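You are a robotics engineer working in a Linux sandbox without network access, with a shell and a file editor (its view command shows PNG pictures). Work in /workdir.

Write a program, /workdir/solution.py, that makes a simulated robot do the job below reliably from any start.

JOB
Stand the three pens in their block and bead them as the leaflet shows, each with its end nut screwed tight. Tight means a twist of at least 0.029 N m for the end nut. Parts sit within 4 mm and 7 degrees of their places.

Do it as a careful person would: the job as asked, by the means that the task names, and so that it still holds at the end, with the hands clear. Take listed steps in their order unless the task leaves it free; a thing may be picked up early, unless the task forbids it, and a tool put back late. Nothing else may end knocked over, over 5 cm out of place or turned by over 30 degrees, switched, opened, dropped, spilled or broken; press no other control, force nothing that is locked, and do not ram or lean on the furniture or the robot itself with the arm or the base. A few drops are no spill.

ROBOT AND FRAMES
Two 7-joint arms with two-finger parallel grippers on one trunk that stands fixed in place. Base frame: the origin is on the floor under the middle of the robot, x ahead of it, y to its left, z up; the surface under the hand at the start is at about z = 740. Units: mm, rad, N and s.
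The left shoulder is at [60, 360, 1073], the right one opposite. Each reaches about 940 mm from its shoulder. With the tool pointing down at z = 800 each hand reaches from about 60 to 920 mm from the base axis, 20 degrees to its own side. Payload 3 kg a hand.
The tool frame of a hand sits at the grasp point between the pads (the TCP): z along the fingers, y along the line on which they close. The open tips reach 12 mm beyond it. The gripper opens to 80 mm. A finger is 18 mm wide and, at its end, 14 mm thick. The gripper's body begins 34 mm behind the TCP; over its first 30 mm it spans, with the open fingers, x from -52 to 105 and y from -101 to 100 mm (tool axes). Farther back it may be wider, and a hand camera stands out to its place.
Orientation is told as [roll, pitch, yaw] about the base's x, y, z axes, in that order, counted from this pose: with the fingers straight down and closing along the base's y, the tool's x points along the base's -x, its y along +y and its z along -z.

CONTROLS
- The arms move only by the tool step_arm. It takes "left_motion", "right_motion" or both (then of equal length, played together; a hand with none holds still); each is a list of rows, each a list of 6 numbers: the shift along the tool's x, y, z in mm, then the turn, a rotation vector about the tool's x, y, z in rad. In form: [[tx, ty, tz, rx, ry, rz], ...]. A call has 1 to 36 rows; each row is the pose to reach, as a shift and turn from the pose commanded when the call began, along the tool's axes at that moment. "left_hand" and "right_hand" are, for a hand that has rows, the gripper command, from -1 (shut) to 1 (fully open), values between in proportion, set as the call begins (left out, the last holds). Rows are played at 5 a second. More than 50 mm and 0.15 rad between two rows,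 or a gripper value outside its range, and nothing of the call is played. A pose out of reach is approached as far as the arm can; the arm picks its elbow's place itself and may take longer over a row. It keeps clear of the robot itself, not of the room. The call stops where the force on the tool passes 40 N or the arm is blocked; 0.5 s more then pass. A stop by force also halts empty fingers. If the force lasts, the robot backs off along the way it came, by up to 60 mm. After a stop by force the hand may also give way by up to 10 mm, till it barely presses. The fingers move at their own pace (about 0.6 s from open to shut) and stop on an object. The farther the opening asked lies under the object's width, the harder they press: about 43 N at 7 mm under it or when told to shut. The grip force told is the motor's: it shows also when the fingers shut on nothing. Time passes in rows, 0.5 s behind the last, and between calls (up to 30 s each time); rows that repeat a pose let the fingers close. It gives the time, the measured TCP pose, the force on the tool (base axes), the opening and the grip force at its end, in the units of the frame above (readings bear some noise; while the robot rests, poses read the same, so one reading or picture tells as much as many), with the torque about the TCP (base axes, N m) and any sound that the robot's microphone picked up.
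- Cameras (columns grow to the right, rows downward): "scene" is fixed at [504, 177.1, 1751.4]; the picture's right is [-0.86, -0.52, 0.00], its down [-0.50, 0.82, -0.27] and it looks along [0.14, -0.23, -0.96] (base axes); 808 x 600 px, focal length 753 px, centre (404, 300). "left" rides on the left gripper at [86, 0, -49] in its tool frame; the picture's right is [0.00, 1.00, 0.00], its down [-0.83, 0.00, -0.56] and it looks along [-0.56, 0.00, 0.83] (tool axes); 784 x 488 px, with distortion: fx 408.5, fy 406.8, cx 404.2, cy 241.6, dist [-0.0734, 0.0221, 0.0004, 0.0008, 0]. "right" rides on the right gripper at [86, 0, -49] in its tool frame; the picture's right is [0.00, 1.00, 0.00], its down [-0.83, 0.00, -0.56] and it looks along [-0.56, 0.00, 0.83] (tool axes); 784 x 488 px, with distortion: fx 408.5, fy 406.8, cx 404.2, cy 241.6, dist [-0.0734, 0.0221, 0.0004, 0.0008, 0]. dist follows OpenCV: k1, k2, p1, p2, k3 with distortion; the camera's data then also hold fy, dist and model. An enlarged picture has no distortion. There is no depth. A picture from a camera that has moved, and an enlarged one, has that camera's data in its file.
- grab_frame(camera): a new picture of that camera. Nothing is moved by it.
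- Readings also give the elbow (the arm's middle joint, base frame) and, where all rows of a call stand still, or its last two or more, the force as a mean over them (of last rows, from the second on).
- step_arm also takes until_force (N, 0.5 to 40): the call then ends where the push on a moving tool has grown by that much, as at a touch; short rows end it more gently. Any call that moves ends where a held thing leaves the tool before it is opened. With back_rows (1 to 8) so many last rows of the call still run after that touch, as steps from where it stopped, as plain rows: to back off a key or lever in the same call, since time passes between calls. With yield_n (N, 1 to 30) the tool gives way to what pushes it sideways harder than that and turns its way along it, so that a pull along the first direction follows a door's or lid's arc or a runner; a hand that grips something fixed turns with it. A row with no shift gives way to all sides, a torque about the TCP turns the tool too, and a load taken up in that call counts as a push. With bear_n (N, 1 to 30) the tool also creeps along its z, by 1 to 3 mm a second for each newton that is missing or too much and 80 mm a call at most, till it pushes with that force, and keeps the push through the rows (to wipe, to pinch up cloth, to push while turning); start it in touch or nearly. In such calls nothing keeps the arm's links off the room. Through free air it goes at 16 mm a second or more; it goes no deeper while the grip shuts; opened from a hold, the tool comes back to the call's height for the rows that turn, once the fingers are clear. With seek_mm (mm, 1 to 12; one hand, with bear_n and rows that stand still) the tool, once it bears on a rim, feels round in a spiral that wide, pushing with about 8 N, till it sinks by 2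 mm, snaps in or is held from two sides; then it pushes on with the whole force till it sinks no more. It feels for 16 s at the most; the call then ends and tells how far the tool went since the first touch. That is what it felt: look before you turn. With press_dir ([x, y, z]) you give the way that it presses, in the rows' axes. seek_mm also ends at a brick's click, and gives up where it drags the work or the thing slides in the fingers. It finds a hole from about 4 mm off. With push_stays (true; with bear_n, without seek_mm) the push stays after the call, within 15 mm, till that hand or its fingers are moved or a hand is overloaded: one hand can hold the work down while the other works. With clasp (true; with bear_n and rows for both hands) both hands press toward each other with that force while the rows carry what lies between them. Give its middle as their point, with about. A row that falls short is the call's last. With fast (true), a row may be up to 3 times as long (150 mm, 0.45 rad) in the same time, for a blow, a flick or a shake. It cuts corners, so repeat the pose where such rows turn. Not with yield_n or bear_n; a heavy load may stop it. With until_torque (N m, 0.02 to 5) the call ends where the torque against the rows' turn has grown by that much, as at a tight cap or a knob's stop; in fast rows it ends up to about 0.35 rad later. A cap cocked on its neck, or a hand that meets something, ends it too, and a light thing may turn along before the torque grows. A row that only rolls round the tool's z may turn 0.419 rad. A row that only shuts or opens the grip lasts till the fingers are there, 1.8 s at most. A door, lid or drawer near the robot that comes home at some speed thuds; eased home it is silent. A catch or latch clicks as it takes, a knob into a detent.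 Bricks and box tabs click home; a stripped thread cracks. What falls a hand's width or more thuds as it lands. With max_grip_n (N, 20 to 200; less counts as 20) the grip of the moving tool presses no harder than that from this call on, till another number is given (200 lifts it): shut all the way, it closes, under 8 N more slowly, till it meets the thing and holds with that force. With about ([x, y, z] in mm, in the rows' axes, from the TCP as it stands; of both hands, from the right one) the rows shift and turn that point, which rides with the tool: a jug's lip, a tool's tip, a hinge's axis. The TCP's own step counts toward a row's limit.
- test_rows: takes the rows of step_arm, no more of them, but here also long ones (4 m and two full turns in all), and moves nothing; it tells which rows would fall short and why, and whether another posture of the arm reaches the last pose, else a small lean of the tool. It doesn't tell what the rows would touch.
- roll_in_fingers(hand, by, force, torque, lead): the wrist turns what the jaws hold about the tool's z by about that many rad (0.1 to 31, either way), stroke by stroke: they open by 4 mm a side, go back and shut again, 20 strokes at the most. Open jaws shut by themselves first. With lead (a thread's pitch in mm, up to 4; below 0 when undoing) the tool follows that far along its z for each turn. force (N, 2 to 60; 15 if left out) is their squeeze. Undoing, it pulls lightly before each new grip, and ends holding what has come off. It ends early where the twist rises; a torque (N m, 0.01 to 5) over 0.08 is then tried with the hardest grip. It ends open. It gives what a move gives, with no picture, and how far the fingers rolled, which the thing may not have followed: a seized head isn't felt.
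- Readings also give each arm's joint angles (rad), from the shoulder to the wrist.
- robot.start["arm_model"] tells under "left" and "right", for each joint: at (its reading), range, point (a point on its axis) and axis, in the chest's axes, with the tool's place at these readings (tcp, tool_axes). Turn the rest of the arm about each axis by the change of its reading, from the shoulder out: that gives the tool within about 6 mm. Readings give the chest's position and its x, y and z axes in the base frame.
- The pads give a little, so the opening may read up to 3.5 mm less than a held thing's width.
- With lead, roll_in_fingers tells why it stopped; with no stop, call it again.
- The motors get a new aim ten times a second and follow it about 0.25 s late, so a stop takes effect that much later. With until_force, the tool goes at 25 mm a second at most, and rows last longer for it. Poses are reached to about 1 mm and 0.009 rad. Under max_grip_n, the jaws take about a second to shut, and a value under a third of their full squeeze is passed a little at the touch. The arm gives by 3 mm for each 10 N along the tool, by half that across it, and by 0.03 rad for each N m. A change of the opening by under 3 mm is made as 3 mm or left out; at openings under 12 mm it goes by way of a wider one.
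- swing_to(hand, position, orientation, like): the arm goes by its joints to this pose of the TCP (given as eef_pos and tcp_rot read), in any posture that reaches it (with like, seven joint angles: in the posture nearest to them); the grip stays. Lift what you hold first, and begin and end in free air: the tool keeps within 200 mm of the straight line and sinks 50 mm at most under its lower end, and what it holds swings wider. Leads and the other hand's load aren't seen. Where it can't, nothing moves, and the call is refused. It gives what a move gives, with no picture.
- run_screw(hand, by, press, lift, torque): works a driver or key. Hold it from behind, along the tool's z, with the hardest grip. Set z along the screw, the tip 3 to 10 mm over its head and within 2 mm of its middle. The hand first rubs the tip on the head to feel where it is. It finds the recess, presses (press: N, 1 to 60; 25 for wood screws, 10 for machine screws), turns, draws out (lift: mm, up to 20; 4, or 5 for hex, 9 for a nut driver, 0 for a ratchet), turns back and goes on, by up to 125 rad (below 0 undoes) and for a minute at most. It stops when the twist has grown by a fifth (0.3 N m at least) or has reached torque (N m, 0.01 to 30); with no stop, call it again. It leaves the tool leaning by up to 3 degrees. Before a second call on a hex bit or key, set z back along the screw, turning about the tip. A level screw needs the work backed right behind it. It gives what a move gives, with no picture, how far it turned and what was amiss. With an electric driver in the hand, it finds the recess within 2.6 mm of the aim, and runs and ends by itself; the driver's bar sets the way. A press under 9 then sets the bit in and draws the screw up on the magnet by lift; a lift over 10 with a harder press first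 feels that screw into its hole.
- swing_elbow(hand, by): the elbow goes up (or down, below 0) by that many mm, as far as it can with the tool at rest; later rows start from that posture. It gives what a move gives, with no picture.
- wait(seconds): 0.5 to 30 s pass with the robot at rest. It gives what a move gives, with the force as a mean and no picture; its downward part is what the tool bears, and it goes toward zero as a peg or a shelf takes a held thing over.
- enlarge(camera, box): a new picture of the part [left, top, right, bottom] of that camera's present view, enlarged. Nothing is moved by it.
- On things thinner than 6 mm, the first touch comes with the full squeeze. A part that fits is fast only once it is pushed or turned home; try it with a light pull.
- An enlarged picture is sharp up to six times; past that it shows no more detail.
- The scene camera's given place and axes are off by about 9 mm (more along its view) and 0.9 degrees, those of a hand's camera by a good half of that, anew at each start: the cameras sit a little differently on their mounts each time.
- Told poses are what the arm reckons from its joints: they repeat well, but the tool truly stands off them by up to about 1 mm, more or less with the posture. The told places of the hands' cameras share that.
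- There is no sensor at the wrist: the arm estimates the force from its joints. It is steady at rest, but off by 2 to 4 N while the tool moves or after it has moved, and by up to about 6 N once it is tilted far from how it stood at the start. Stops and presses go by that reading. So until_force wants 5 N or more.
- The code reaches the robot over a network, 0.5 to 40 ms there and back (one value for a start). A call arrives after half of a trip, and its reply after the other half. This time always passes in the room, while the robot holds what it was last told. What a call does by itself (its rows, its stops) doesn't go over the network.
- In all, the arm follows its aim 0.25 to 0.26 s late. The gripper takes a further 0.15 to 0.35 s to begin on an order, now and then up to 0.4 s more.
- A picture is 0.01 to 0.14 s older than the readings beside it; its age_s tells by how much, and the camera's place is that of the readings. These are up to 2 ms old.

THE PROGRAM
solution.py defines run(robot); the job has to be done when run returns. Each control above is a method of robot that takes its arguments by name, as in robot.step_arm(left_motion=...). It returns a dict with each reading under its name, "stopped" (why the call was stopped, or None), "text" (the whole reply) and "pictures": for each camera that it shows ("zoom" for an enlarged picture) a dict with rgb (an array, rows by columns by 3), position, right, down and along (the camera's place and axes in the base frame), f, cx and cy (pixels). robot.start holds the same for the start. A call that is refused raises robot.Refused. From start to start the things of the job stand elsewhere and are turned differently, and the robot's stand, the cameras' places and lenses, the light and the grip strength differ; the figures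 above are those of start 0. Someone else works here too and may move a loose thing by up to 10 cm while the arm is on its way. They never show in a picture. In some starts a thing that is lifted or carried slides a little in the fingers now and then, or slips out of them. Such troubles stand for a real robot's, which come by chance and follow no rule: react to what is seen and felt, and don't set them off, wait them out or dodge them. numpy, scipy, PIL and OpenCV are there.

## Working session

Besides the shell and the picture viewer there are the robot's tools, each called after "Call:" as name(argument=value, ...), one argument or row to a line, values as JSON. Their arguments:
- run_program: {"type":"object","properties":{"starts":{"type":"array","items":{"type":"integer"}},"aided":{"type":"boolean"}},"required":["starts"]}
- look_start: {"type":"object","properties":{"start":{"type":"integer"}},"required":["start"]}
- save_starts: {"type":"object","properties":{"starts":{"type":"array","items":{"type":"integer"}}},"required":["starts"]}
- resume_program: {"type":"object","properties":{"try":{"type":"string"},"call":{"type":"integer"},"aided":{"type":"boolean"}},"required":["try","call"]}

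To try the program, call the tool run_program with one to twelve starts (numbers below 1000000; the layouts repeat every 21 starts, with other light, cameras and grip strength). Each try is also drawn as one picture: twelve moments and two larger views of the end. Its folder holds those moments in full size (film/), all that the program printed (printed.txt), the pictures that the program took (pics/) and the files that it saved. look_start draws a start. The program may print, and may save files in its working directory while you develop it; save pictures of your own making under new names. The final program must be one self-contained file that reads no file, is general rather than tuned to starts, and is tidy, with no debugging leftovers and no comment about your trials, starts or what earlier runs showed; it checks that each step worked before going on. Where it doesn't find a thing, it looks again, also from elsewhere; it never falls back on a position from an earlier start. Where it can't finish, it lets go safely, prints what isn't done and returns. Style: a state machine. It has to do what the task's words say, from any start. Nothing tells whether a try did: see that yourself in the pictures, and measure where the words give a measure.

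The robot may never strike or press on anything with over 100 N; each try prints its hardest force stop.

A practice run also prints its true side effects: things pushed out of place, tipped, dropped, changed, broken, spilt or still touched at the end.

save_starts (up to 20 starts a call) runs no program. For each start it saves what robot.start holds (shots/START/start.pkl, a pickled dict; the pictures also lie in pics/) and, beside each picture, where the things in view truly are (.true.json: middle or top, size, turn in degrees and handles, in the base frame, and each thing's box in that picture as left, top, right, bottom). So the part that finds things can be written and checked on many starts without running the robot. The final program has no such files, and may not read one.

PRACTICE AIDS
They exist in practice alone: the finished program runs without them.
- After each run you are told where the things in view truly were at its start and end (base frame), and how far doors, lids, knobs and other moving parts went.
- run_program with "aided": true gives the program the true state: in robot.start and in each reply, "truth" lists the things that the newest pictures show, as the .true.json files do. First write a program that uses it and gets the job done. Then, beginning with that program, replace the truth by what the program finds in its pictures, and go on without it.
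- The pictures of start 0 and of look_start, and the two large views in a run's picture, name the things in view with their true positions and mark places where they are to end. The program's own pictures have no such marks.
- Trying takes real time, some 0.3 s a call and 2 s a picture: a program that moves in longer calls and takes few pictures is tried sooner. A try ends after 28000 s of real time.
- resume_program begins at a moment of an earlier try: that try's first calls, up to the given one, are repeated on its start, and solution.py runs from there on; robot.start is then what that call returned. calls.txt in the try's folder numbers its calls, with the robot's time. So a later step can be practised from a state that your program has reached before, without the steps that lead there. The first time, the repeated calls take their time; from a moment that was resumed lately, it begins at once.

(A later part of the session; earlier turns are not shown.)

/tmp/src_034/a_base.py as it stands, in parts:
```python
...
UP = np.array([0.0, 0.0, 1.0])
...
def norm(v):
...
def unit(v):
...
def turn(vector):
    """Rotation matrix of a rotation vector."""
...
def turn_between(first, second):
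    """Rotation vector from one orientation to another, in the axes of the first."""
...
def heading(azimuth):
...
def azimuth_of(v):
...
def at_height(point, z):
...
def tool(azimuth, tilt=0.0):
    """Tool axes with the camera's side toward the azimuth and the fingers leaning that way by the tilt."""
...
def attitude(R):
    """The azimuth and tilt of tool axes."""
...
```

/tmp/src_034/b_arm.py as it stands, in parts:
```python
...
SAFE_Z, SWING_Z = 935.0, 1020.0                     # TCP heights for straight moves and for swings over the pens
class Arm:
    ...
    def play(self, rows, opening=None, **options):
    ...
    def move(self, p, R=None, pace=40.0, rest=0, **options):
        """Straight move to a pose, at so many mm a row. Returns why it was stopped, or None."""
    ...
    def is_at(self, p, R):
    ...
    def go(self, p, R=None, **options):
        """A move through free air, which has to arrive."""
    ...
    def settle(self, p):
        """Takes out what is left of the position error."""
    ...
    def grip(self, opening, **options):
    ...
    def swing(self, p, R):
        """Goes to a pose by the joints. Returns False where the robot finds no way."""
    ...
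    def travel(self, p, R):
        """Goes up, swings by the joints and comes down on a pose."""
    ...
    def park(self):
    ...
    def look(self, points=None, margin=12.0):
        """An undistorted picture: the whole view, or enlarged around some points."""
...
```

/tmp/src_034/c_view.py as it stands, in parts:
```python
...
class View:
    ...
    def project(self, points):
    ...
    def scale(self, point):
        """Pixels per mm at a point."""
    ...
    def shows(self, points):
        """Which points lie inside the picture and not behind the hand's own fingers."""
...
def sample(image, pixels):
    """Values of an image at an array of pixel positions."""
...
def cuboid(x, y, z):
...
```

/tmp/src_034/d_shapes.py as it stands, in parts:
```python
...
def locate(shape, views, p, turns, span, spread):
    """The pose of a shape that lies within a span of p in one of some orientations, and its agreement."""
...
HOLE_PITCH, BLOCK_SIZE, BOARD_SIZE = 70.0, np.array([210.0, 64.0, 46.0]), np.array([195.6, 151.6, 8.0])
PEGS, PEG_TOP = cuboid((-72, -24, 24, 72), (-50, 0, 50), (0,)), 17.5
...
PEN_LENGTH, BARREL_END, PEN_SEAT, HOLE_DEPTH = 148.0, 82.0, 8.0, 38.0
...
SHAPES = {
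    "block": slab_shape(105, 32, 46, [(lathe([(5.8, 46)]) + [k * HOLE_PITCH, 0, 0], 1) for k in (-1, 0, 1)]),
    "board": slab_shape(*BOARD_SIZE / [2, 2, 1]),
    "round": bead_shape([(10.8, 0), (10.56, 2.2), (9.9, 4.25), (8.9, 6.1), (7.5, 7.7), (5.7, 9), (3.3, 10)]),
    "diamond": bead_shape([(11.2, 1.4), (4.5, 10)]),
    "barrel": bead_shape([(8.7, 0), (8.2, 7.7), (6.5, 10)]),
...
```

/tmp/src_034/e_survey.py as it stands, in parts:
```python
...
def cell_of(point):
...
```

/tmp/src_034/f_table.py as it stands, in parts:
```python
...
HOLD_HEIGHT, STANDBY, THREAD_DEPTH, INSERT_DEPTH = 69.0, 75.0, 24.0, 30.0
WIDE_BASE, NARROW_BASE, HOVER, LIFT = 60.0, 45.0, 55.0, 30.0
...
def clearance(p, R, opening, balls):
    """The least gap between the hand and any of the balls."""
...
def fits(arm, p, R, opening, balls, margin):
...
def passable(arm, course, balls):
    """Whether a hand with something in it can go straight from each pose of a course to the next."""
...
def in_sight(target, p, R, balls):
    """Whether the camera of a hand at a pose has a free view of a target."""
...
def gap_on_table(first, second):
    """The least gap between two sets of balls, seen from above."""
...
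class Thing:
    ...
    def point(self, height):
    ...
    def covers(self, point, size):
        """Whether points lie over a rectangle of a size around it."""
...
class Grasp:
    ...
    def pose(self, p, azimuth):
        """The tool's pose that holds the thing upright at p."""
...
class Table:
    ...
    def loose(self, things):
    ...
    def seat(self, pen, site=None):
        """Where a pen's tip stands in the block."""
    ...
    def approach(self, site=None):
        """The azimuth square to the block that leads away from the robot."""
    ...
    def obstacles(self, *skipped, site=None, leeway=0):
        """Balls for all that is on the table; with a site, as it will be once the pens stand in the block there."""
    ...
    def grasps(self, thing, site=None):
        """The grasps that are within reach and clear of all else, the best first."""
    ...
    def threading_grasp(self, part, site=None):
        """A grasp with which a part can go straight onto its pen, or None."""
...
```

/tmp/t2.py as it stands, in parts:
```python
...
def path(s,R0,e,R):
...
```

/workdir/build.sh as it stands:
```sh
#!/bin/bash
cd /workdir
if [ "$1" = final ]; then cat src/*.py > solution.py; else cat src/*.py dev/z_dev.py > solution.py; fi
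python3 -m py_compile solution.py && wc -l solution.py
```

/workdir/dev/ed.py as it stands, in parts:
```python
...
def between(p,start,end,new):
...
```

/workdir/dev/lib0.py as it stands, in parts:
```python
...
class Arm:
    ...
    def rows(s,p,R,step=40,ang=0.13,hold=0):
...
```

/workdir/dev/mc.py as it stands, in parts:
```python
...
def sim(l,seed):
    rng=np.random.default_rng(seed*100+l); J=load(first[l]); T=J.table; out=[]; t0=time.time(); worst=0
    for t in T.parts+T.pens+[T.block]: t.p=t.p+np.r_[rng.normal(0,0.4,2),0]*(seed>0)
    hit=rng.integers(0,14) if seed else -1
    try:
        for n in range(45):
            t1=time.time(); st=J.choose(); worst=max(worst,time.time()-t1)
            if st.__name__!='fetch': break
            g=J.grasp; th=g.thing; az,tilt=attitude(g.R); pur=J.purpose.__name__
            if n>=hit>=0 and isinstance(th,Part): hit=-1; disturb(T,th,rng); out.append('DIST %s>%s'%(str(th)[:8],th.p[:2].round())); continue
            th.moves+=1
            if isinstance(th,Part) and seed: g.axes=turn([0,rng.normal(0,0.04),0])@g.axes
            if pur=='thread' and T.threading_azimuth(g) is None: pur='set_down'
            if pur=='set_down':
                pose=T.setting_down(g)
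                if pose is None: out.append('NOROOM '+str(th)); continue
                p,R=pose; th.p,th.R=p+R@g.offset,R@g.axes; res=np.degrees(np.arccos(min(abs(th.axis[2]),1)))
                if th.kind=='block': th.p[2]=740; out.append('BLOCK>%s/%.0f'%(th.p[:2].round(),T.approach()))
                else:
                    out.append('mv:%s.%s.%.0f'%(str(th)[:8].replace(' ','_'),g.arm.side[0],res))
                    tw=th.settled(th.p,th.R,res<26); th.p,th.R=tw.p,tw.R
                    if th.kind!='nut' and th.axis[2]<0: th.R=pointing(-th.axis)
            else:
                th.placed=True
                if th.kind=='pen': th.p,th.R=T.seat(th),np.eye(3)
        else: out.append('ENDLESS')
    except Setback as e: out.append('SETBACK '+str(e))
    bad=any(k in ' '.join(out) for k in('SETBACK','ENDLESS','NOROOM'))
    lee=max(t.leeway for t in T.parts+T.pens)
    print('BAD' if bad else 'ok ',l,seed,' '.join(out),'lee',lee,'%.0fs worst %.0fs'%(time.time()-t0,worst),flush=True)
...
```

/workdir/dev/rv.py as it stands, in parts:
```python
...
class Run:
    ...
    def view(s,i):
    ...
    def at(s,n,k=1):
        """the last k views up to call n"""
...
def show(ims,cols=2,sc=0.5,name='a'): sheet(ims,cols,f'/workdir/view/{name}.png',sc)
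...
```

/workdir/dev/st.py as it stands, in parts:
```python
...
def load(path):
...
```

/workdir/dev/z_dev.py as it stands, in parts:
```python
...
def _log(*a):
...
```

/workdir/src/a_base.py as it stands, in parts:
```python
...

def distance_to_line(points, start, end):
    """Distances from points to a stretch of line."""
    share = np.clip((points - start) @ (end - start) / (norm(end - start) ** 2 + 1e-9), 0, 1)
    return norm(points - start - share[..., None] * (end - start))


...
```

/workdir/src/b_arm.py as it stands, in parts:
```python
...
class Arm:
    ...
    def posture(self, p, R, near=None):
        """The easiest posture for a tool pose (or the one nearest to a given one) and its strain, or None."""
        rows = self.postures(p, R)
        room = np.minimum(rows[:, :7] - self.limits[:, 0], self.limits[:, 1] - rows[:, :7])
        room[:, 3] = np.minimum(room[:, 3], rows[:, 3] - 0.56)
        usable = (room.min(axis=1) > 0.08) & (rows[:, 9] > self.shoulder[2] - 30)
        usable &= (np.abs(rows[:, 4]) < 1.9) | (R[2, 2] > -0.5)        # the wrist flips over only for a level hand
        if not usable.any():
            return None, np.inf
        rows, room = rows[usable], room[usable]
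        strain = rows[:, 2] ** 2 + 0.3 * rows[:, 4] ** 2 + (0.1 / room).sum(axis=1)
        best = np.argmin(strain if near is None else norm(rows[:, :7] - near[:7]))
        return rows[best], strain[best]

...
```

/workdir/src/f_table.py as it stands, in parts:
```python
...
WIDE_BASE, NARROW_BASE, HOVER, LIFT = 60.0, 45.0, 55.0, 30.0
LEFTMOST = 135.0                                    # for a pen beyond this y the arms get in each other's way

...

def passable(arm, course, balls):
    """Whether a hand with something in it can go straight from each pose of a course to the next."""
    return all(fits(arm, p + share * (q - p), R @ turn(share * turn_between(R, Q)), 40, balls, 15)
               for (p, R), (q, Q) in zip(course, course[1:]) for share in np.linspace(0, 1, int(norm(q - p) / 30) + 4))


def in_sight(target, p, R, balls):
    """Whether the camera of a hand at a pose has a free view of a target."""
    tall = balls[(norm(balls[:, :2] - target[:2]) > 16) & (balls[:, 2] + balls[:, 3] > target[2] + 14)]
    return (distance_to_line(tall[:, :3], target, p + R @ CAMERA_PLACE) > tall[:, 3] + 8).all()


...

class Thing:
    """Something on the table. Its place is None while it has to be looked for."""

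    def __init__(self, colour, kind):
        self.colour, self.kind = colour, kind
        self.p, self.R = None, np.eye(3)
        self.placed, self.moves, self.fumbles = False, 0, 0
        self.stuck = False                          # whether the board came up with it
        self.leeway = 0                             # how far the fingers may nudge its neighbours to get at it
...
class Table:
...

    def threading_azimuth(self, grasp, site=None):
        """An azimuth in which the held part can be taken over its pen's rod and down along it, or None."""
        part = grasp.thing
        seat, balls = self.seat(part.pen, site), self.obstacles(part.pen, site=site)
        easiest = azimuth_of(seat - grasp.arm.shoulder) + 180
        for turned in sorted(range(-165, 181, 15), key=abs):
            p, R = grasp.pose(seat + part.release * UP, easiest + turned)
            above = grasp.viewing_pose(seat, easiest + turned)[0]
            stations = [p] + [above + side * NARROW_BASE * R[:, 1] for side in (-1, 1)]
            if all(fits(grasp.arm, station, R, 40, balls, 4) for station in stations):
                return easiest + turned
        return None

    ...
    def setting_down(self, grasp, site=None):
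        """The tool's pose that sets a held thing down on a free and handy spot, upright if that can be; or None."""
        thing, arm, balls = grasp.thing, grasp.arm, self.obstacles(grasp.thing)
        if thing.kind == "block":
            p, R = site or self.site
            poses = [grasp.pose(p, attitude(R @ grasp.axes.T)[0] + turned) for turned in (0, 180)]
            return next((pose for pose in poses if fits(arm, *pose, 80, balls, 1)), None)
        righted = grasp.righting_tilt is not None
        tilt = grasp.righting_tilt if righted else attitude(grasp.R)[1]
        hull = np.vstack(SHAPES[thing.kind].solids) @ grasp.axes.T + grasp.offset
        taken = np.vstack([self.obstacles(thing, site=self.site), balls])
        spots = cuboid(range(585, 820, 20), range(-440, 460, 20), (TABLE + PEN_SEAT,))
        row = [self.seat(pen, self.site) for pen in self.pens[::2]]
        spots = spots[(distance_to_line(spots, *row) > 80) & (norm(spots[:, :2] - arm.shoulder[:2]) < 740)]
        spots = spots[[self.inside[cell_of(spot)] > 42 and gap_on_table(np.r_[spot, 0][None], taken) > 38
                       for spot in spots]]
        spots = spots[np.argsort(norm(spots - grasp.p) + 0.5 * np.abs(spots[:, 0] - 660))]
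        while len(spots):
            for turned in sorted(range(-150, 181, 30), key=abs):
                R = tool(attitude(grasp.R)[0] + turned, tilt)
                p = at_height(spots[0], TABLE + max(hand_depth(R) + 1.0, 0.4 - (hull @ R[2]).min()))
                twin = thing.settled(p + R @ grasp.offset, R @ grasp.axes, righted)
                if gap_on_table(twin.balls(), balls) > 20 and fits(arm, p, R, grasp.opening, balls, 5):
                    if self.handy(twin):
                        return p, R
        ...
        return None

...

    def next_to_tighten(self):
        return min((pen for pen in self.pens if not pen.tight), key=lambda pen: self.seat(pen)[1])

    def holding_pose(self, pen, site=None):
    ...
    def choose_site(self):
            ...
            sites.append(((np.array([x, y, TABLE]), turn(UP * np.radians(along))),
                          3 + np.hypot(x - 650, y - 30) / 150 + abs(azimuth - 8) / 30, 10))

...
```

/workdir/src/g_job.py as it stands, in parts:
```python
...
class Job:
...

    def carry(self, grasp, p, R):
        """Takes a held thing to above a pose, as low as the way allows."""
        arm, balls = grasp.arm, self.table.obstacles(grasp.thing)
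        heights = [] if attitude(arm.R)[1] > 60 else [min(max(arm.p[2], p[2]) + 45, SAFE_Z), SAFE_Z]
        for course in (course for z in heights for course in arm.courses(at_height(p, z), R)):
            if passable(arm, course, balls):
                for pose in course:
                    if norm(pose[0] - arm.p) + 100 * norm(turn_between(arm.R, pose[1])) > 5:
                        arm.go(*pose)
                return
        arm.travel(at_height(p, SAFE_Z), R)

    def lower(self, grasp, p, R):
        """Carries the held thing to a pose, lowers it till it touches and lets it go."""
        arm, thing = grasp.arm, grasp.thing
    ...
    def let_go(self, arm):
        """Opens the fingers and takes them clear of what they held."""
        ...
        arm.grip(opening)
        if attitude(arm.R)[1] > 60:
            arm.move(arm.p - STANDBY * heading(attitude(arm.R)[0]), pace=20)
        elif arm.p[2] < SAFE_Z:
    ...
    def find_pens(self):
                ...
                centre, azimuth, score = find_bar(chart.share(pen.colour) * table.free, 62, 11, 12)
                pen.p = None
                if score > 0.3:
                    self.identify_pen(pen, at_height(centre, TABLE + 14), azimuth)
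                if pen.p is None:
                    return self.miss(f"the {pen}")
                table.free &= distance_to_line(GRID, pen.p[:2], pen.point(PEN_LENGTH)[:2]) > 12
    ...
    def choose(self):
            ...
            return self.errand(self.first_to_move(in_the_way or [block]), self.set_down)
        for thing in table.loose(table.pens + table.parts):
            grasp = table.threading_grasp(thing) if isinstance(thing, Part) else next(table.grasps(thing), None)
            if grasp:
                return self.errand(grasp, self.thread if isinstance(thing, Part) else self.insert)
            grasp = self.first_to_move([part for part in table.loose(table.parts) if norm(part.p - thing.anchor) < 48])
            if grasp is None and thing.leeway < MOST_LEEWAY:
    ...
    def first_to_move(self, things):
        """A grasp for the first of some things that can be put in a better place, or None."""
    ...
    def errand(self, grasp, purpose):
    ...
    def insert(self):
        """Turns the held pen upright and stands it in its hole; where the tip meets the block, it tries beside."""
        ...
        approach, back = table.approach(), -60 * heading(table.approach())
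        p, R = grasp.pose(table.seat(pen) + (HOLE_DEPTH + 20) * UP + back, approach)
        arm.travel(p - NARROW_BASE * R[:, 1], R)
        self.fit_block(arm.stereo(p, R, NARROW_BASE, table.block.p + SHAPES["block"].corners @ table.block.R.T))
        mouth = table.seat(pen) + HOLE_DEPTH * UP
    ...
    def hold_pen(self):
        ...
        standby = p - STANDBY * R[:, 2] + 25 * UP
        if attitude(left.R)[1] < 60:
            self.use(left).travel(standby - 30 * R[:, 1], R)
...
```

```bash
cd /workdir && cat > /tmp/t4.py <<'E'
import sys; sys.path.insert(0,'/workdir/dev')
from st import *
r=Run('034_start68'); J=load(sorted(glob.glob('/workdir/runs/034_start68/states/*_choose.pkl'),key=lambda f:int(os.path.basename(f).split('_')[0]))[0]); T=J.table
print(T.cradle.p,azimuth_of(T.cradle.R[:,0]),[ (p.p,azimuth_of(p.axis)) for p in T.pens])
pen=T.pens[0]; a=heading(azimuth_of(pen.axis)); b=np.cross(UP,a)
vs=[r.view(i) for i,d in enumerate(r.P) if d['side']=='left' and d['n']<130]
vs=[v for v in vs if v.shows(pen.point(50)[None])[0] and v.scale(pen.p)>1.9][-2:]+r.at(391,2)
ims=[]
for v in vs:
  for z in (748,766):
    g=np.stack(np.meshgrid(np.arange(110,-20,-0.4),np.arange(90,-90,-0.4),indexing='ij'),-1)
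    pts=at_height(pen.p,z)+g[...,:1]*a+g[...,1:]*b
    im=sample(v.rgb,v.project(pts)).copy()
    for h in range(0,101,10): cv2.line(im,(0,int((110-h)/0.4)),(12 if h%50 else 30,int((110-h)/0.4)),(255,0,0))
    ims.append(im)
show(ims,2,1.0)
E
python3 /tmp/t4.py
```

```text
[664. 292. 740.] 80.0 [(array([619.31, 302.  , 761.1 ]), np.float64(-10.864436703571434)), (array([610.3 , 251.87, 760.2 ]), np.float64(-10.981173611884262)), (array([629.97, 351.15, 759.55]), np.float64(-10.906882525765754))]
```

View /workdir/view/a.png

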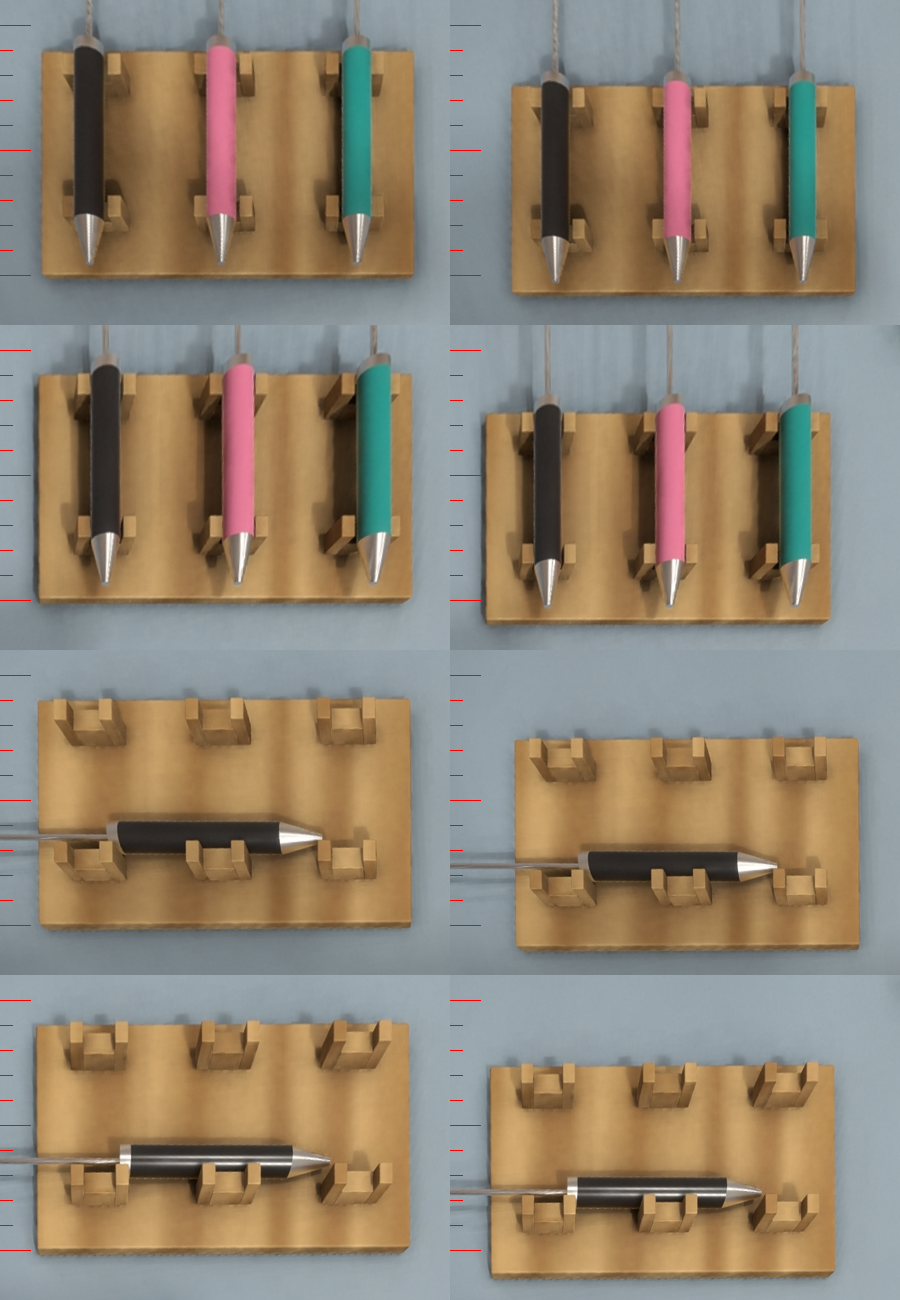

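```bash
cd /workdir && cat > /tmp/e1.py <<'E'
import sys; sys.path.insert(0,'dev'); from ed import *
between(F,'def passable(','def in_sight(','''def low_way(arm, course, balls, levels):
    """The poses that take a loaded hand along a course, climbing to a higher level only where it must; or None."""
    last = course[0]
    way = [(at_height(last[0], levels[0]), last[1])]
    for (p, R), (q, Q) in zip(course, course[1:]):
        for share in np.linspace(0, 1, int(norm(q - p) / 30) + 4):
            place, axes = p + share * (q - p), R @ turn(share * turn_between(R, Q))
            step = next((k for k, z in enumerate(levels) if fits(arm, at_height(place, z), axes, 40, balls, 15)), None)
            if step is None:
                return None
            if step:
                way += [(at_height(last[0], z), last[1]) for z in (levels[0], levels[step])]
            levels, last = levels[step:], (place, axes)
        way.append((at_height(q, levels[0]), Q))
    return way


''')
between(G,'    def carry(','    def lower(','''    def carry(self, grasp, p, R):
        """Takes a held thing to above or below a pose, as low as the way allows, so that it could not fall far."""
        arm, balls = grasp.arm, self.table.obstacles(grasp.thing)
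        rises, ceiling = ((15, np.inf), SWING_Z) if is_level(R) else ((15, 60, np.inf), SAFE_Z)
        levels = [min(arm.p[2] + rise, ceiling) for rise in rises]
        courses = arm.courses(p, R) if is_level(R) == is_level(arm.R) else ()
        way = next(filter(None, (low_way(arm, course, balls, levels) for course in courses)), None)
        if way is None:
            arm.travel(at_height(p, SAFE_Z), R)
        for place, axes in way or ():
            if not arm.is_at(place, axes):
                arm.go(place, axes, pace=22)

''')
sub(G,'if attitude(arm.R)[1] > 60:\n            arm.move(arm.p - STANDBY','if is_level(arm.R):\n            arm.move(arm.p - STANDBY')
sub(G,'if attitude(left.R)[1] < 60:','if not is_level(left.R):')
sub(A,'def distance_to_line(','''def is_level(R):
    """Whether tool axes have the fingers nearer to level than to pointing down."""
    return R[2, 2] > -0.5


def distance_to_line(''')
sub(B,'usable &= (np.abs(rows[:, 4]) < 1.9) | (R[2, 2] > -0.5)        # the wrist flips over only for a level hand','usable &= (np.abs(rows[:, 4]) < 1.9) | is_level(R)      # the wrist flips over only for a level hand')
sub(G,'''        p, R = grasp.pose(table.seat(pen) + (HOLE_DEPTH + 20) * UP + back, approach)
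        arm.travel(p - NARROW_BASE * R[:, 1], R)
''','''        for p, R in table.turning_poses(grasp):
            if arm.is_at(p, arm.R):
                arm.swing(p, R)
            else:
                self.carry(grasp, p, R)
                arm.go(p, R)
        p, R = grasp.pose(table.seat(pen) + (HOLE_DEPTH + 20) * UP + back, approach)
        self.carry(grasp, p - NARROW_BASE * R[:, 1], R)
''')
sub(G,'''        pen.p = None
        self.let_go(arm)
        views = arm.stereo''','''        pen.p = None
        arm.grip(grasp.opening)
        arm.move(arm.p + 12 * UP)
        self.let_go(arm)
        views = arm.stereo''')
sub(F,'    def threading_azimuth(','''    def turning_poses(self, grasp):
        """Poses that turn a held pen upright, low over the most open place; none where there is no room."""
        arm, balls = grasp.arm, self.obstacles(grasp.thing)

        def openness(spot):
            room = min(self.inside[cell_of(spot)], gap_on_table(np.r_[spot, 0][None], balls), 120)
            return room - norm(spot - arm.p) / 20

        for spot in sorted(cuboid(range(620, 821, 20), range(100, 521, 20), (TURN_Z,)), key=openness, reverse=True):
            azimuth = azimuth_of(spot - arm.shoulder) + 40          # askew, so that the wrist turns over smoothly
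            poses = [(spot, tool(azimuth, grasp.upright_tilt - lean)) for lean in (90, 45, 0)]
            if all(fits(arm, p, R, 40, balls, 30) for p, R in poses):
                return poses
        return []

    def under_hand(self, grasp):
        """The parts that the hand would meet as it stands a pen in its hole."""
        p, R = grasp.pose(self.seat(grasp.thing), self.approach())
        return [part for part in self.loose(self.parts) if clearance(p, R, grasp.opening, part.balls()) < 0]

    def threading_azimuth(''')
sub(F,'LEFTMOST = 135.0 ','TURN_Z = 870.0                                      # the TCP\'s height while a pen is turned upright\nLEFTMOST = 135.0 ')
sub(G,'''        for thing in table.loose(table.pens + table.parts):
            grasp = table.threading_grasp(thing) if isinstance(thing, Part) else next(table.grasps(thing), None)
            if grasp:
                return self.errand(grasp, self.thread if isinstance(thing, Part) else self.insert)
''','''        for thing in table.loose(table.from_the_right() + table.parts):
            grasp = table.threading_grasp(thing) if isinstance(thing, Part) else next(table.grasps(thing), None)
            if grasp and isinstance(thing, Part):
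                return self.errand(grasp, self.thread)
            if grasp:
                clearing = self.first_to_move(table.under_hand(grasp))
                return self.errand(clearing, self.set_down) if clearing else self.errand(grasp, self.insert)
''')
sub(F,'''    def next_to_tighten(self):
        return min((pen for pen in self.pens if not pen.tight), key=lambda pen: self.seat(pen)[1])
''','''    def from_the_right(self):
        """The pens in the order of their holes, from the robot's right."""
        return sorted(self.pens, key=lambda pen: self.seat(pen)[1])

    def next_to_tighten(self):
        return next(pen for pen in self.from_the_right() if not pen.tight)
''')
sub(F,'''        row = [self.seat(pen, self.site) for pen in self.pens[::2]]
        spots = spots[(distance_to_line(spots, *row) > 80) & (norm(spots[:, :2] - arm.shoulder[:2]) < 740)]
''','''        row = np.array([self.seat(pen, self.site) for pen in self.pens[::2]])
        for back in (0, 60):
            spots = spots[distance_to_line(spots, *row - back * heading(self.approach(self.site))) > 80]
        spots = spots[norm(spots[:, :2] - arm.shoulder[:2]) < 740]
''')
sub(F,"3 + np.hypot(x - 650, y - 30) / 150 + abs(azimuth - 8) / 30, 10))","3 + abs(x - 636) / 35 + abs(y - 30) / 150 + abs(azimuth - 8) / 30, 10))")
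E
python3 /tmp/e1.py && ./build.sh && grep -n "passable" src/* dev/*.py; sed -i "s/            g=J.grasp; th=g.thing; az,tilt=attitude(g.R); pur=J.purpose.__name__/            g=J.grasp; th=g.thing; az,tilt=attitude(g.R); pur=J.purpose.__name__\n            if pur=='insert':\n                g.arm.p=g.p; tp=T.turning_poses(g); out.append('T%s\/%.0f'%(tp[0][0][:2].astype(int),min(T.inside[cell_of(tp[0][0])],gap_on_table(np.r_[tp[0][0],0][None],T.obstacles(th)))) if tp else 'NOTURN')/" dev/mc.py && (python3 dev/mc.py 0 0 1 2 3 4 5 6 7 8 9 10 > /tmp/m1.txt & python3 dev/mc.py 0 11 12 13 14 15 16 17 18 19 20 > /tmp/m2.txt; wait; cat /tmp/m1.txt /tmp/m2.txt)
```

```text
1912 solution.py
ok  0 0 mv:steel_nu.r.20 mv:white_di.r.0 BLOCK>[624.  38.]/8 T[800 440]/125 T[800 440]/125 T[700 460]/134 lee 0 22s worst 2s
ok  1 0 mv:blue_bar.r.0 mv:white_di.l.0 mv:steel_nu.r.90 mv:steel_nu.r.20 BLOCK>[636.  26.]/8 T[800 420]/123 T[800 160]/126 T[820 300]/133 lee 0 25s worst 2s
ok  2 0 mv:green_ro.r.0 mv:steel_nu.r.20 mv:purple_b.r.0 BLOCK>[636.  38.]/8 mv:yellow_r.r.0 T[800 160]/126 T[800 160]/126 T[820 480]/96 lee 0 25s worst 2s
ok  3 0 mv:steel_nu.r.90 mv:steel_nu.r.20 BLOCK>[612. -10.]/8 T[660 440]/120 T[660 220]/120 T[660 440]/120 lee 0 20s worst 2s
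ok  4 0 mv:steel_nu.r.90 mv:steel_nu.r.20 mv:steel_nu.r.90 mv:steel_nu.r.20 BLOCK>[648. -46.]/-0 T[800 200]/100 T[800 200]/100 T[800 200]/100 lee 0 28s worst 2s
ok  5 0 mv:yellow_r.l.0 mv:steel_nu.r.90 mv:steel_nu.r.20 BLOCK>[636.  50.]/8 T[760 480]/120 T[820 440]/121 T[760 480]/120 lee 0 24s worst 2s
ok  6 0 mv:red_diam.l.0 mv:yellow_r.r.0 BLOCK>[636.  26.]/8 mv:white_di.l.0 T[760 480]/120 T[820 420]/130 T[820 300]/132 lee 0 22s worst 2s
ok  7 0 mv:red_diam.r.0 mv:yellow_r.l.0 mv:steel_nu.r.90 mv:steel_nu.r.20 mv:white_di.l.0 BLOCK>[636.  50.]/-8 T[800 220]/120 T[800 220]/120 T[800 220]/120 lee 0 29s worst 2s
ok  8 0 mv:steel_nu.r.90 mv:steel_nu.r.20 BLOCK>[624.  26.]/-8 T[640 260]/95 T[640 260]/95 T[640 260]/95 lee 0 21s worst 3s
ok  9 0 mv:white_di.r.0 mv:purple_b.l.0 mv:red_diam.r.0 mv:steel_nu.r.20 mv:steel_nu.r.90 mv:steel_nu.r.20 BLOCK>[636.   2.]/16 T[820 460]/121 T[820 460]/121 T[820 460]/121 lee 0 28s worst 2s
ok  10 0 mv:white_ro.r.84 mv:white_ro.r.19 mv:red_diam.l.0 mv:steel_nu.r.90 mv:steel_nu.r.20 BLOCK>[612.  50.]/8 T[820 480]/92 T[800 160]/97 T[820 480]/94 lee 0 25s worst 2s
ok  11 0 BLOCK>[636.  26.]/8 T[820 480]/120 T[660 360]/120 T[660 360]/120 lee 0 16s worst 2s
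ok  12 0 mv:yellow_r.r.0 mv:steel_nu.r.20 BLOCK>[672.  38.]/8 T[640 500]/94 T[640 500]/94 T[640 500]/94 lee 0 20s worst 2s
ok  13 0 mv:white_di.r.0 BLOCK>[660. -82.]/22 mv:green_ro.r.0 T[780 320]/120 T[780 320]/120 T[780 320]/120 lee 0 24s worst 4s
ok  14 0 mv:blue_bar.r.20 mv:red_diam.r.0 BLOCK>[660.  50.]/8 T[720 440]/123 T[720 440]/123 T[720 440]/123 lee 0 21s worst 2s
ok  15 0 mv:red_diam.r.0 mv:green_ro.l.0 mv:steel_nu.r.90 mv:steel_nu.r.20 BLOCK>[636.  26.]/8 T[800 180]/108 T[800 180]/108 T[780 180]/101 lee 0 25s worst 2s
ok  16 0 BLOCK>[636.  50.]/-8 T[660 400]/120 T[660 400]/120 T[680 440]/125 lee 0 17s worst 2s
ok  17 0 mv:red_diam.l.0 mv:green_ro.l.0 mv:steel_nu.r.90 mv:steel_nu.r.20 BLOCK>[660.  50.]/8 mv:red_diam.r.0 mv:red_diam.r.0 mv:red_diam.r.0 mv:red_diam.r.0 mv:red_diam.r.0 mv:yellow_r.l.0 T[660 440]/120 T[660 440]/120 mv:yellow_r.l.0 mv:yellow_r.l.0 mv:yellow_r.l.0 mv:yellow_r.l.0 mv:yellow_r.l.0 T[660 440]/120 lee 0 46s worst 2s
ok  18 0 mv:yellow_r.l.0 mv:steel_nu.r.90 mv:steel_nu.r.20 BLOCK>[624.  50.]/-8 T[820 260]/122 T[820 260]/122 T[820 260]/122 lee 0 29s worst 3s
ok  19 0 mv:white_ro.r.21 mv:white_di.l.0 BLOCK>[624.  26.]/8 T[640 500]/94 T[800 160]/92 T[640 500]/94 lee 0 20s worst 2s
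ok  20 0 mv:red_diam.r.0 mv:pink_dia.r.52 mv:pink_dia.r.0 BLOCK>[636.  38.]/8 mv:red_diam.r.0 mv:red_diam.r.0 mv:red_diam.r.0 mv:red_diam.r.0 mv:red_diam.r.0 T[660 480]/120 T[660 480]/120 T[660 480]/120 lee 0 35s worst 2s
```

```bash
cd /workdir && cat > /tmp/e2.py <<'E'
import sys; sys.path.insert(0,'dev'); from ed import *
sub(F,'''        for back in (0, 60):
            spots = spots[distance_to_line(spots, *row - back * heading(self.approach(self.site))) > 80]
''','''        behind = row - 90 * heading(self.approach(self.site))       # where the left hand will be
        spots = spots[(distance_to_line(spots, *row) > 80) & (distance_to_line(spots, *behind) > 130)]
''')
sub(F,'''            room = min(self.inside[cell_of(spot)], gap_on_table(np.r_[spot, 0][None], balls), 120)
            return room - norm(spot - arm.p) / 20
''','''            rooms = self.inside[cell_of(spot)], self.room_at(spot, balls), REACH + 80 - norm((spot - arm.shoulder)[:2])
            return min(*rooms, 120) - norm(spot - arm.p) / 20
''')
sub(F,'self.room_at(spot, balls)','room_at(spot, balls)')
sub(F,'gap_on_table(np.r_[spot, 0][None], taken) > 38\n                       for spot in spots]]','room_at(spot, taken) > 38 for spot in spots]]')
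sub(F,'arm.shoulder[:2]) < 740]','arm.shoulder[:2]) < REACH]')
sub(F,'class Thing:','''def room_at(spot, balls):
    return gap_on_table(np.r_[spot, 0][None], balls)


class Thing:''')
sub(F,"TURN_Z = 870.0 ","REACH = 740.0                                       # from the shoulder, seen from above, for work at ease\nTURN_Z = 870.0 ")
E
python3 /tmp/e2.py && ./build.sh && (python3 dev/mc.py 0 0 1 2 3 4 5 6 7 8 9 10 > /tmp/m1.txt & python3 dev/mc.py 0 11 12 13 14 15 16 17 18 19 20 > /tmp/m2.txt; wait; cat /tmp/m1.txt /tmp/m2.txt | sed 's/mv://g; s/steel_//g')
```

```text
1916 solution.py
ok  0 0 nu.r.20 white_di.r.0 BLOCK>[624.  38.]/8 T[720 460]/133 T[720 460]/133 T[700 460]/134 lee 0 22s worst 2s
ok  1 0 blue_bar.r.0 white_di.l.0 nu.r.90 nu.r.20 BLOCK>[636.  26.]/8 T[740 480]/119 T[740 480]/119 T[740 480]/119 lee 0 25s worst 2s
ok  2 0 green_ro.r.0 nu.r.20 purple_b.r.0 BLOCK>[636.  38.]/8 yellow_r.r.0 T[760 180]/92 T[760 180]/92 T[760 180]/92 lee 0 25s worst 2s
ok  3 0 nu.r.90 nu.r.20 BLOCK>[612. -10.]/8 T[660 440]/120 T[660 220]/120 T[660 440]/120 lee 0 21s worst 2s
ok  4 0 nu.r.90 nu.r.20 nu.r.90 nu.r.20 BLOCK>[648. -46.]/-0 T[680 240]/92 T[680 240]/92 T[680 240]/92 lee 0 29s worst 2s
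ok  5 0 yellow_r.l.0 nu.r.90 nu.r.20 BLOCK>[636.  50.]/8 T[740 480]/117 T[740 480]/117 T[740 480]/117 lee 0 24s worst 2s
ok  6 0 red_diam.l.0 yellow_r.r.0 BLOCK>[636.  26.]/8 white_di.l.0 T[760 500]/100 T[780 420]/105 T[780 380]/99 lee 0 22s worst 2s
ok  7 0 red_diam.r.0 yellow_r.l.0 nu.r.90 nu.r.20 white_di.l.0 BLOCK>[636.  50.]/-8 T[760 220]/106 T[760 220]/106 T[760 220]/106 lee 0 26s worst 2s
ok  8 0 nu.r.90 nu.r.20 BLOCK>[624.  26.]/-8 T[640 260]/95 T[640 260]/95 T[640 260]/95 lee 0 22s worst 2s
ok  9 0 white_di.r.0 purple_b.l.0 red_diam.r.0 nu.r.20 nu.r.90 nu.r.20 BLOCK>[636.   2.]/16 T[760 500]/93 T[760 500]/93 T[760 500]/93 lee 0 27s worst 2s
ok  10 0 white_ro.r.84 white_ro.r.19 red_diam.l.0 nu.r.90 nu.r.20 BLOCK>[612.  50.]/8 T[780 520]/79 T[760 160]/82 T[780 520]/79 lee 0 27s worst 2s
ok  11 0 BLOCK>[636.  26.]/8 T[680 400]/126 T[660 360]/120 T[660 360]/120 lee 0 16s worst 2s
ok  12 0 yellow_r.r.0 nu.r.20 BLOCK>[672.  38.]/8 T[640 500]/94 T[640 500]/94 T[640 500]/94 lee 0 20s worst 2s
ok  13 0 white_di.r.0 BLOCK>[660. -82.]/22 green_ro.r.0 T[740 340]/125 T[740 340]/125 T[740 340]/125 lee 0 24s worst 4s
ok  14 0 blue_bar.r.20 red_diam.r.0 BLOCK>[660.  50.]/8 T[720 440]/123 T[720 440]/123 T[720 440]/123 lee 0 21s worst 2s
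ok  15 0 red_diam.r.0 green_ro.l.0 nu.r.90 nu.r.20 BLOCK>[636.  26.]/8 T[740 180]/97 T[740 180]/97 T[740 180]/97 lee 0 25s worst 2s
ok  16 0 BLOCK>[636.  50.]/-8 T[660 400]/120 T[660 400]/120 T[680 440]/125 lee 0 17s worst 2s
ok  17 0 red_diam.l.0 green_ro.l.0 nu.r.90 nu.r.20 BLOCK>[660.  50.]/8 yellow_r.l.0 T[660 440]/120 T[660 440]/120 T[660 440]/120 lee 0 27s worst 2s
ok  18 0 yellow_r.l.0 nu.r.90 nu.r.20 BLOCK>[624.  50.]/-8 T[740 240]/115 T[740 240]/115 T[740 240]/115 lee 0 27s worst 3s
ok  19 0 white_ro.r.21 white_di.l.0 BLOCK>[624.  26.]/8 T[640 500]/94 T[740 160]/91 T[640 500]/94 lee 0 21s worst 2s
ok  20 0 red_diam.r.0 pink_dia.r.52 pink_dia.r.0 BLOCK>[636.  38.]/8 T[660 480]/120 T[660 480]/120 T[660 480]/120 lee 0 24s worst 2s
```

```bash
cd /workdir && cat > dev/exp.py <<'E'
_S['verbose']=False
L,Rr=job.left,job.right
T=job.table; part=job.grasp.thing
def tr(tag):
    Rr.look(Rr.p,60)
    _log(tag,Rr.p,'w',Rr.width,[(t['name'][:4],t['centre'],t['tilt']) for t in _S['truth'] if t['name'][:4] in('blue','pink','bead') and 'pen' not in t['name']])
def ft(): return [l for l in _S['text'].split('\n') if l.startswith(('right_ft','right_torque'))]
L.park()
Rr.grip(28); p0=Rr.p.copy(); Rr.go(p0+40*UP)
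pegs=T.board.p+PEGS@T.board.R.T; peg=pegs[norm((pegs-part.p)[:,:2]).argmin()]
rad=azimuth_of(part.p-peg); _log('radial',rad,'board',T.board.p,azimuth_of(T.board.R[:,0]),[(str(q),q.p) for q in T.parts if T.board.covers(q.p,BOARD_SIZE+60)])
R=tool(rad+270); _log('y',R[:,1]*100)
Rr.go(p0+40*UP,R); Rr.move(p0-4*UP,R,until_force=7,pace=3); _log(ft()); Rr.grip(0,max_grip_n=200); tr('gripped')
side=np.sign(R[:,1]@heading(rad))
for k in range(7):
    s=Rr.play([[0,0,0,side*0.025*i,0,0] for i in (1,2,2)],about=[0,side*22.7,12],bear_n=15); _log(s,ft())
    tr('roll %d'%(k+1))
Rr.move(Rr.p+8*UP,pace=2,rest=1); _log(ft()); tr('up')
Rr.move(Rr.p+12*UP,pace=2,rest=1); _log(ft()); tr('up')
E
echo /workdir/runs/031_start1/states/202_lift.pkl exp > dev/resume.txt
```

```text
(no output)
```

Call:
resume_program(
  try="runs/031_start1",
  call=202,
  aided=true,
)

```text
start 1: the program ran to its end; ended at 314 s after 28 calls; force stops 0; side effects: bp board is still touched; bp blue barrel is still touched; picture: runs/036_start1/film.png
truly, at the start (base frame, mm): pen block middle [734.0, 130.0, 763.0], turned -179.0 degrees; pink pen middle [665.0, 296.0, 759.0], turned -89.0 degrees; white round bead middle [620.0, -401.0, 750.0], turned 119.0 degrees; red diamond bead middle [711.0, -132.0, 758.0], turned -160.0 degrees; yellow round bead middle [785.0, -16.0, 750.0], turned 64.0 degrees; teal pen middle [666.0, 245.0, 759.0], turned -89.0 degrees; blue barrel bead middle [599.0, -266.0, 759.0], turned -86.0 degrees; white diamond bead middle [651.0, 46.0, 750.0], turned 147.0 degrees; green round bead middle [806.0, -68.0, 750.0], turned 139.0 degrees; black pen middle [663.0, 346.0, 759.0], turned -89.0 degrees; orange round bead middle [837.0, -380.0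, 750.0], turned -174.0 degrees; purple barrel bead middle [828.0, -136.0, 750.0], turned 33.0 degrees; pink diamond bead middle [605.0, -220.0, 758.0], turned -103.0 degrees; end nut middle [654.0, -231.0, 756.0], turned -103.0 degrees; end nut middle [693.0, -197.0, 754.0], turned -130.0 degrees; end nut middle [692.0, -290.0, 756.0], turned -103.0 degrees
truly, at the end (base frame, mm): pen block middle [734.0, 130.0, 763.0], turned -179.0 degrees; pink pen middle [665.0, 296.0, 759.0], turned -89.0 degrees; red diamond bead middle [685.0, -111.0, 760.0], turned -151.0 degrees; yellow round bead middle [785.0, -16.0, 750.0], turned 64.0 degrees; teal pen middle [666.0, 245.0, 759.0], turned -89.0 degrees; blue barrel bead middle [603.0, -265.0, 770.0], turned -79.0 degrees; white diamond bead middle [651.0, 46.0, 750.0], turned 147.0 degrees; green round bead middle [806.0, -68.0, 750.0], turned 139.0 degrees; black pen middle [663.0, 346.0, 759.0], turned -89.0 degrees; orange round bead middle [837.0, -380.0, 750.0], turned -174.0 degrees; purple barrel bead middle [828.0, -136.0, 750.0], turned 33.0 degrees; pink diamond bead middle [600.0, -218.0, 767.0], turned -96.0 degrees; end nut middle [650.0, -223.0, 763.0], turned -95.0 degrees; end nut middle [706.0, -139.0, 757.0], turned 65.0 degrees; end nut middle [695.0, -276.0, 762.0], turned -95.0 degrees; bead board middle [652.0, -200.0, 754.0], turned -96.0 degrees
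```

```bash
cd /workdir && python3 dev/lg.py 036_1 0 2000 '' 330 | sed "s/right_ft_force/F/; s/right_torque/T/; s/\.0,/,/g; s/\.0\]/]/g; s/'//g"; python3 dev/rv.py 036_start1 3 0.5 240:10
```

```text
[208 296s] radial 4.623285493148045 board [659.3 -207.7 740] 76.71747441930651 [(blue barrel, array([598.3, -265.9, 759.1])), (red diamond, array([711.1, -132 , 757.5])), (pink diamond, array([604.6, -220 , 758.2])), (steel nut, array([692.1, -197.4, 754.8])), (steel nut, array([653.2, -231.4, 756.6])), (steel nut, a
[208 296s] y [-99.7 -8.1 0] 
[210 301s] [F: [-1.4, -0.4, 5.1], T: [0.03, -0.08, -0.19]] 
[211 302s] grip 16.3 
[212 302s] gripped [599.8 -265.4 760.1] w 16.3 [(blue, [600, -265, 758], 1), (pink, [604, -218, 758], 0), (bead, [658, -204, 748], 0)] 
[213 303s] None [F: [-4, -1, 16.3], T: [0.25, -0.71, -0.19]] 
[214 303s] roll 1 [601.7 -265.1 760.1] w 16.3 [(blue, [602, -265, 758], 1), (pink, [606, -218, 758], 0), (bead, [659, -203, 748], 0)] 
[215 305s] None [F: [-5.8, -0.2, 17.8], T: [0.27, -1.08, -0.19]] 
[216 305s] roll 2 [602.3 -265.1 761.1] w 16.3 [(blue, [603, -265, 758], 4), (pink, [606, -218, 758], 0), (bead, [659, -203, 748], 0)] 
[217 306s] None [F: [-6.2, 0.1, 18.1], T: [0.16, -0.98, -0.14]] 
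[218 306s] roll 3 [603.1 -265.2 762.1] w 16.3 [(blue, [603, -265, 758], 6), (pink, [606, -218, 758], 0), (bead, [659, -203, 748], 0)] 
[219 307s] None [F: [-6.5, 0.2, 17.7], T: [0.15, -1.01, -0.14]] 
[220 307s] roll 4 [604 -265.1 762.8] w 16.3 [(blue, [603, -265, 759], 8), (pink, [606, -218, 758], 0), (bead, [659, -203, 748], 0)] 
[221 308s] None [F: [-6.9, 0.9, 18.3], T: [0.1, -0.95, -0.1]] 
[222 308s] roll 5 [604.8 -265 764.3] w 16.3 [(blue, [604, -265, 759], 9), (pink, [606, -218, 758], 0), (bead, [660, -203, 748], 0)] 
[223 309s] None [F: [-7, 1.8, 19.2], T: [-0.02, -1, -0.1]] 
[224 309s] roll 6 [605.7 -264.9 765] w 16.5 [(blue, [604, -265, 759], 11), (pink, [606, -218, 758], 0), (bead, [660, -203, 748], 0)] 
[225 310s] None [F: [-8.3, 1.5, 19.2], T: [-0.01, -1.01, -0.01]] 
[226 310s] roll 7 [606.3 -264.8 765.8] w 16.5 [(blue, [605, -265, 759], 13), (pink, [606, -218, 758], 0), (bead, [660, -203, 748], 0)] 
[227 312s] off right [606.3 -264.8 773.8] by [0.3 0 -6.3] way [0 0 8] {pace: 2, rest: 1} q4 1.90 [F: [1.7, 2.6, 2.5]] 
[227 312s] [F: [1.7, 2.6, 2.5], T: [0.08, -0.45, 0.04]] 
[228 312s] up [606.6 -264.8 767.5] w 16.5 [(blue, [605, -265, 761], 15), (pink, [606, -218, 759], 1), (bead, [659, -203, 749], 1)] 
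[229 314s] off right [606.6 -264.8 779.5] by [-1.8 0.1 -2.9] way [0 0 12] {pace: 2, rest: 1} q4 1.89 [F: [0.8, 1, -2.9]] 
[229 314s] [F: [0.8, 1, -2.9], T: [0.02, 0.17, -0.1]] 
[230 314s] up [604.8 -264.7 776.6] w 16.3 [(blue, [603, -265, 770], 17), (pink, [600, -218, 767], 3), (bead, [652, -200, 754], 3)] Traceback (most recent call last):
  File "/workdir/dev/rv.py", line 29, in <module>
    r=Run(sys.argv[1]); ims=[]
  File "/workdir/dev/rv.py", line 11, in __init__
    s.P=pickle.load(open(s.d+'/pics.pkl','rb'))
                    ~~~~^^^^^^^^^^^^^^^^^^^^^^
FileNotFoundError: [Errno 2] No such file or directory: '/workdir/runs/036_start1/pics.pkl'
```

View /workdir/view/a.png

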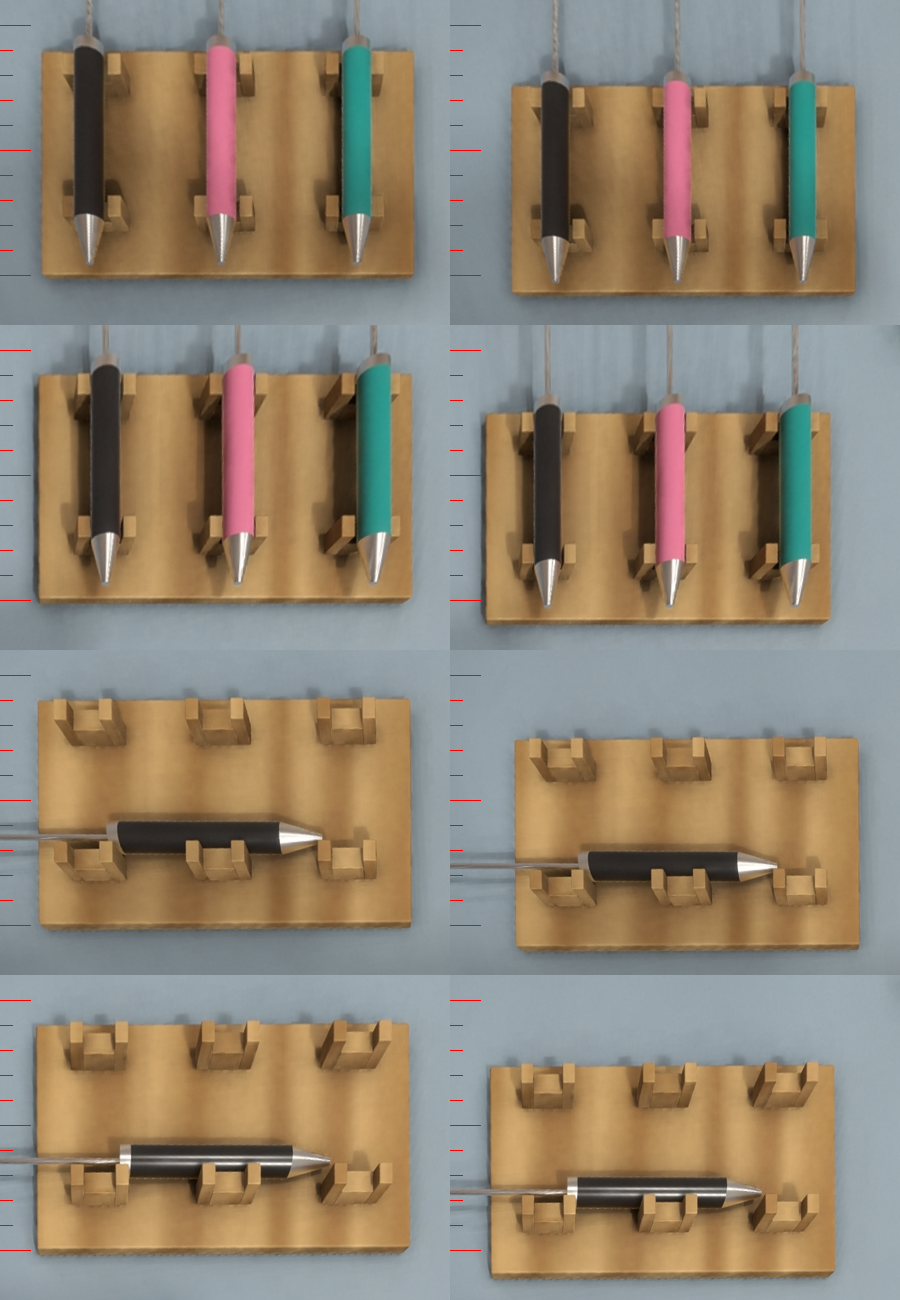

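```bash
cd /workdir && cat > dev/exp.py <<'E'
_S['verbose']=False
L,Rr=job.left,job.right
T=job.table; part=job.grasp.thing
def tr(tag):
    Rr.look(part.p,60)
    _log(tag,Rr.p,'w',Rr.width,[(t['name'][:4],t['centre'],t['tilt']) for t in _S['truth'] if t['name'][:4] in('blue','pink','bead') and 'pen' not in t['name']])
def ft(): return [l for l in _S['text'].split('\n') if l.startswith(('right_ft','right_grip_f'))]
L.park()
Rr.grip(28); p0=Rr.p.copy(); Rr.go(p0+60*UP)
T.board.p,T.board.R,g=locate(SHAPES['board'],[Rr.look()],T.board.p,[T.board.R],(4,4,0),[3,3,0,0,0,0.05])
part.p,_,g=locate(SHAPES['barrel'],[Rr.look(part.p,25)],part.p,[part.R],(4,4,0),[2,2,0.3,0,0,0])
pegs=T.board.p+PEGS@T.board.R.T; peg=pegs[norm((pegs-part.p)[:,:2]).argmin()]
rad=unit(at_height(part.p-peg,0))
nb=max((q for q in pegs if 20<norm(q-peg)<60),key=lambda q:unit(q-peg)@rad)
along=unit(at_height(nb-part.p,0)); near=part.p-8.7*along; far=nb+1.5*along; span=norm((far-near)[:2])
R=turn(np.cross(UP,along)*0.187)@tool(azimuth_of(along)+270)
p=at_height((near+far)/2,748+9.5)-12*R[:,2]
_log('rad',rad*100,'along',along*100,'span',span,p,R*100)
Rr.grip(span+9); Rr.go(p+50*UP,R); Rr.go(p+20*UP,R); Rr.settle(p+20*UP); _log(Rr.move(p,R,until_force=10,pace=4)); tr('down')
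for w in (span-6,span-12,span-18,span-22):
    Rr.play(np.zeros((4,6)),w,max_grip_n=200); _log(ft()); tr('squeeze %.0f'%w)
Rr.grip(span+9); tr('open'); Rr.go(p+60*UP); tr('up')
_pk.dump(_S['pics'], open('pics.pkl', 'wb'))
E

```

```text
(no output)
```

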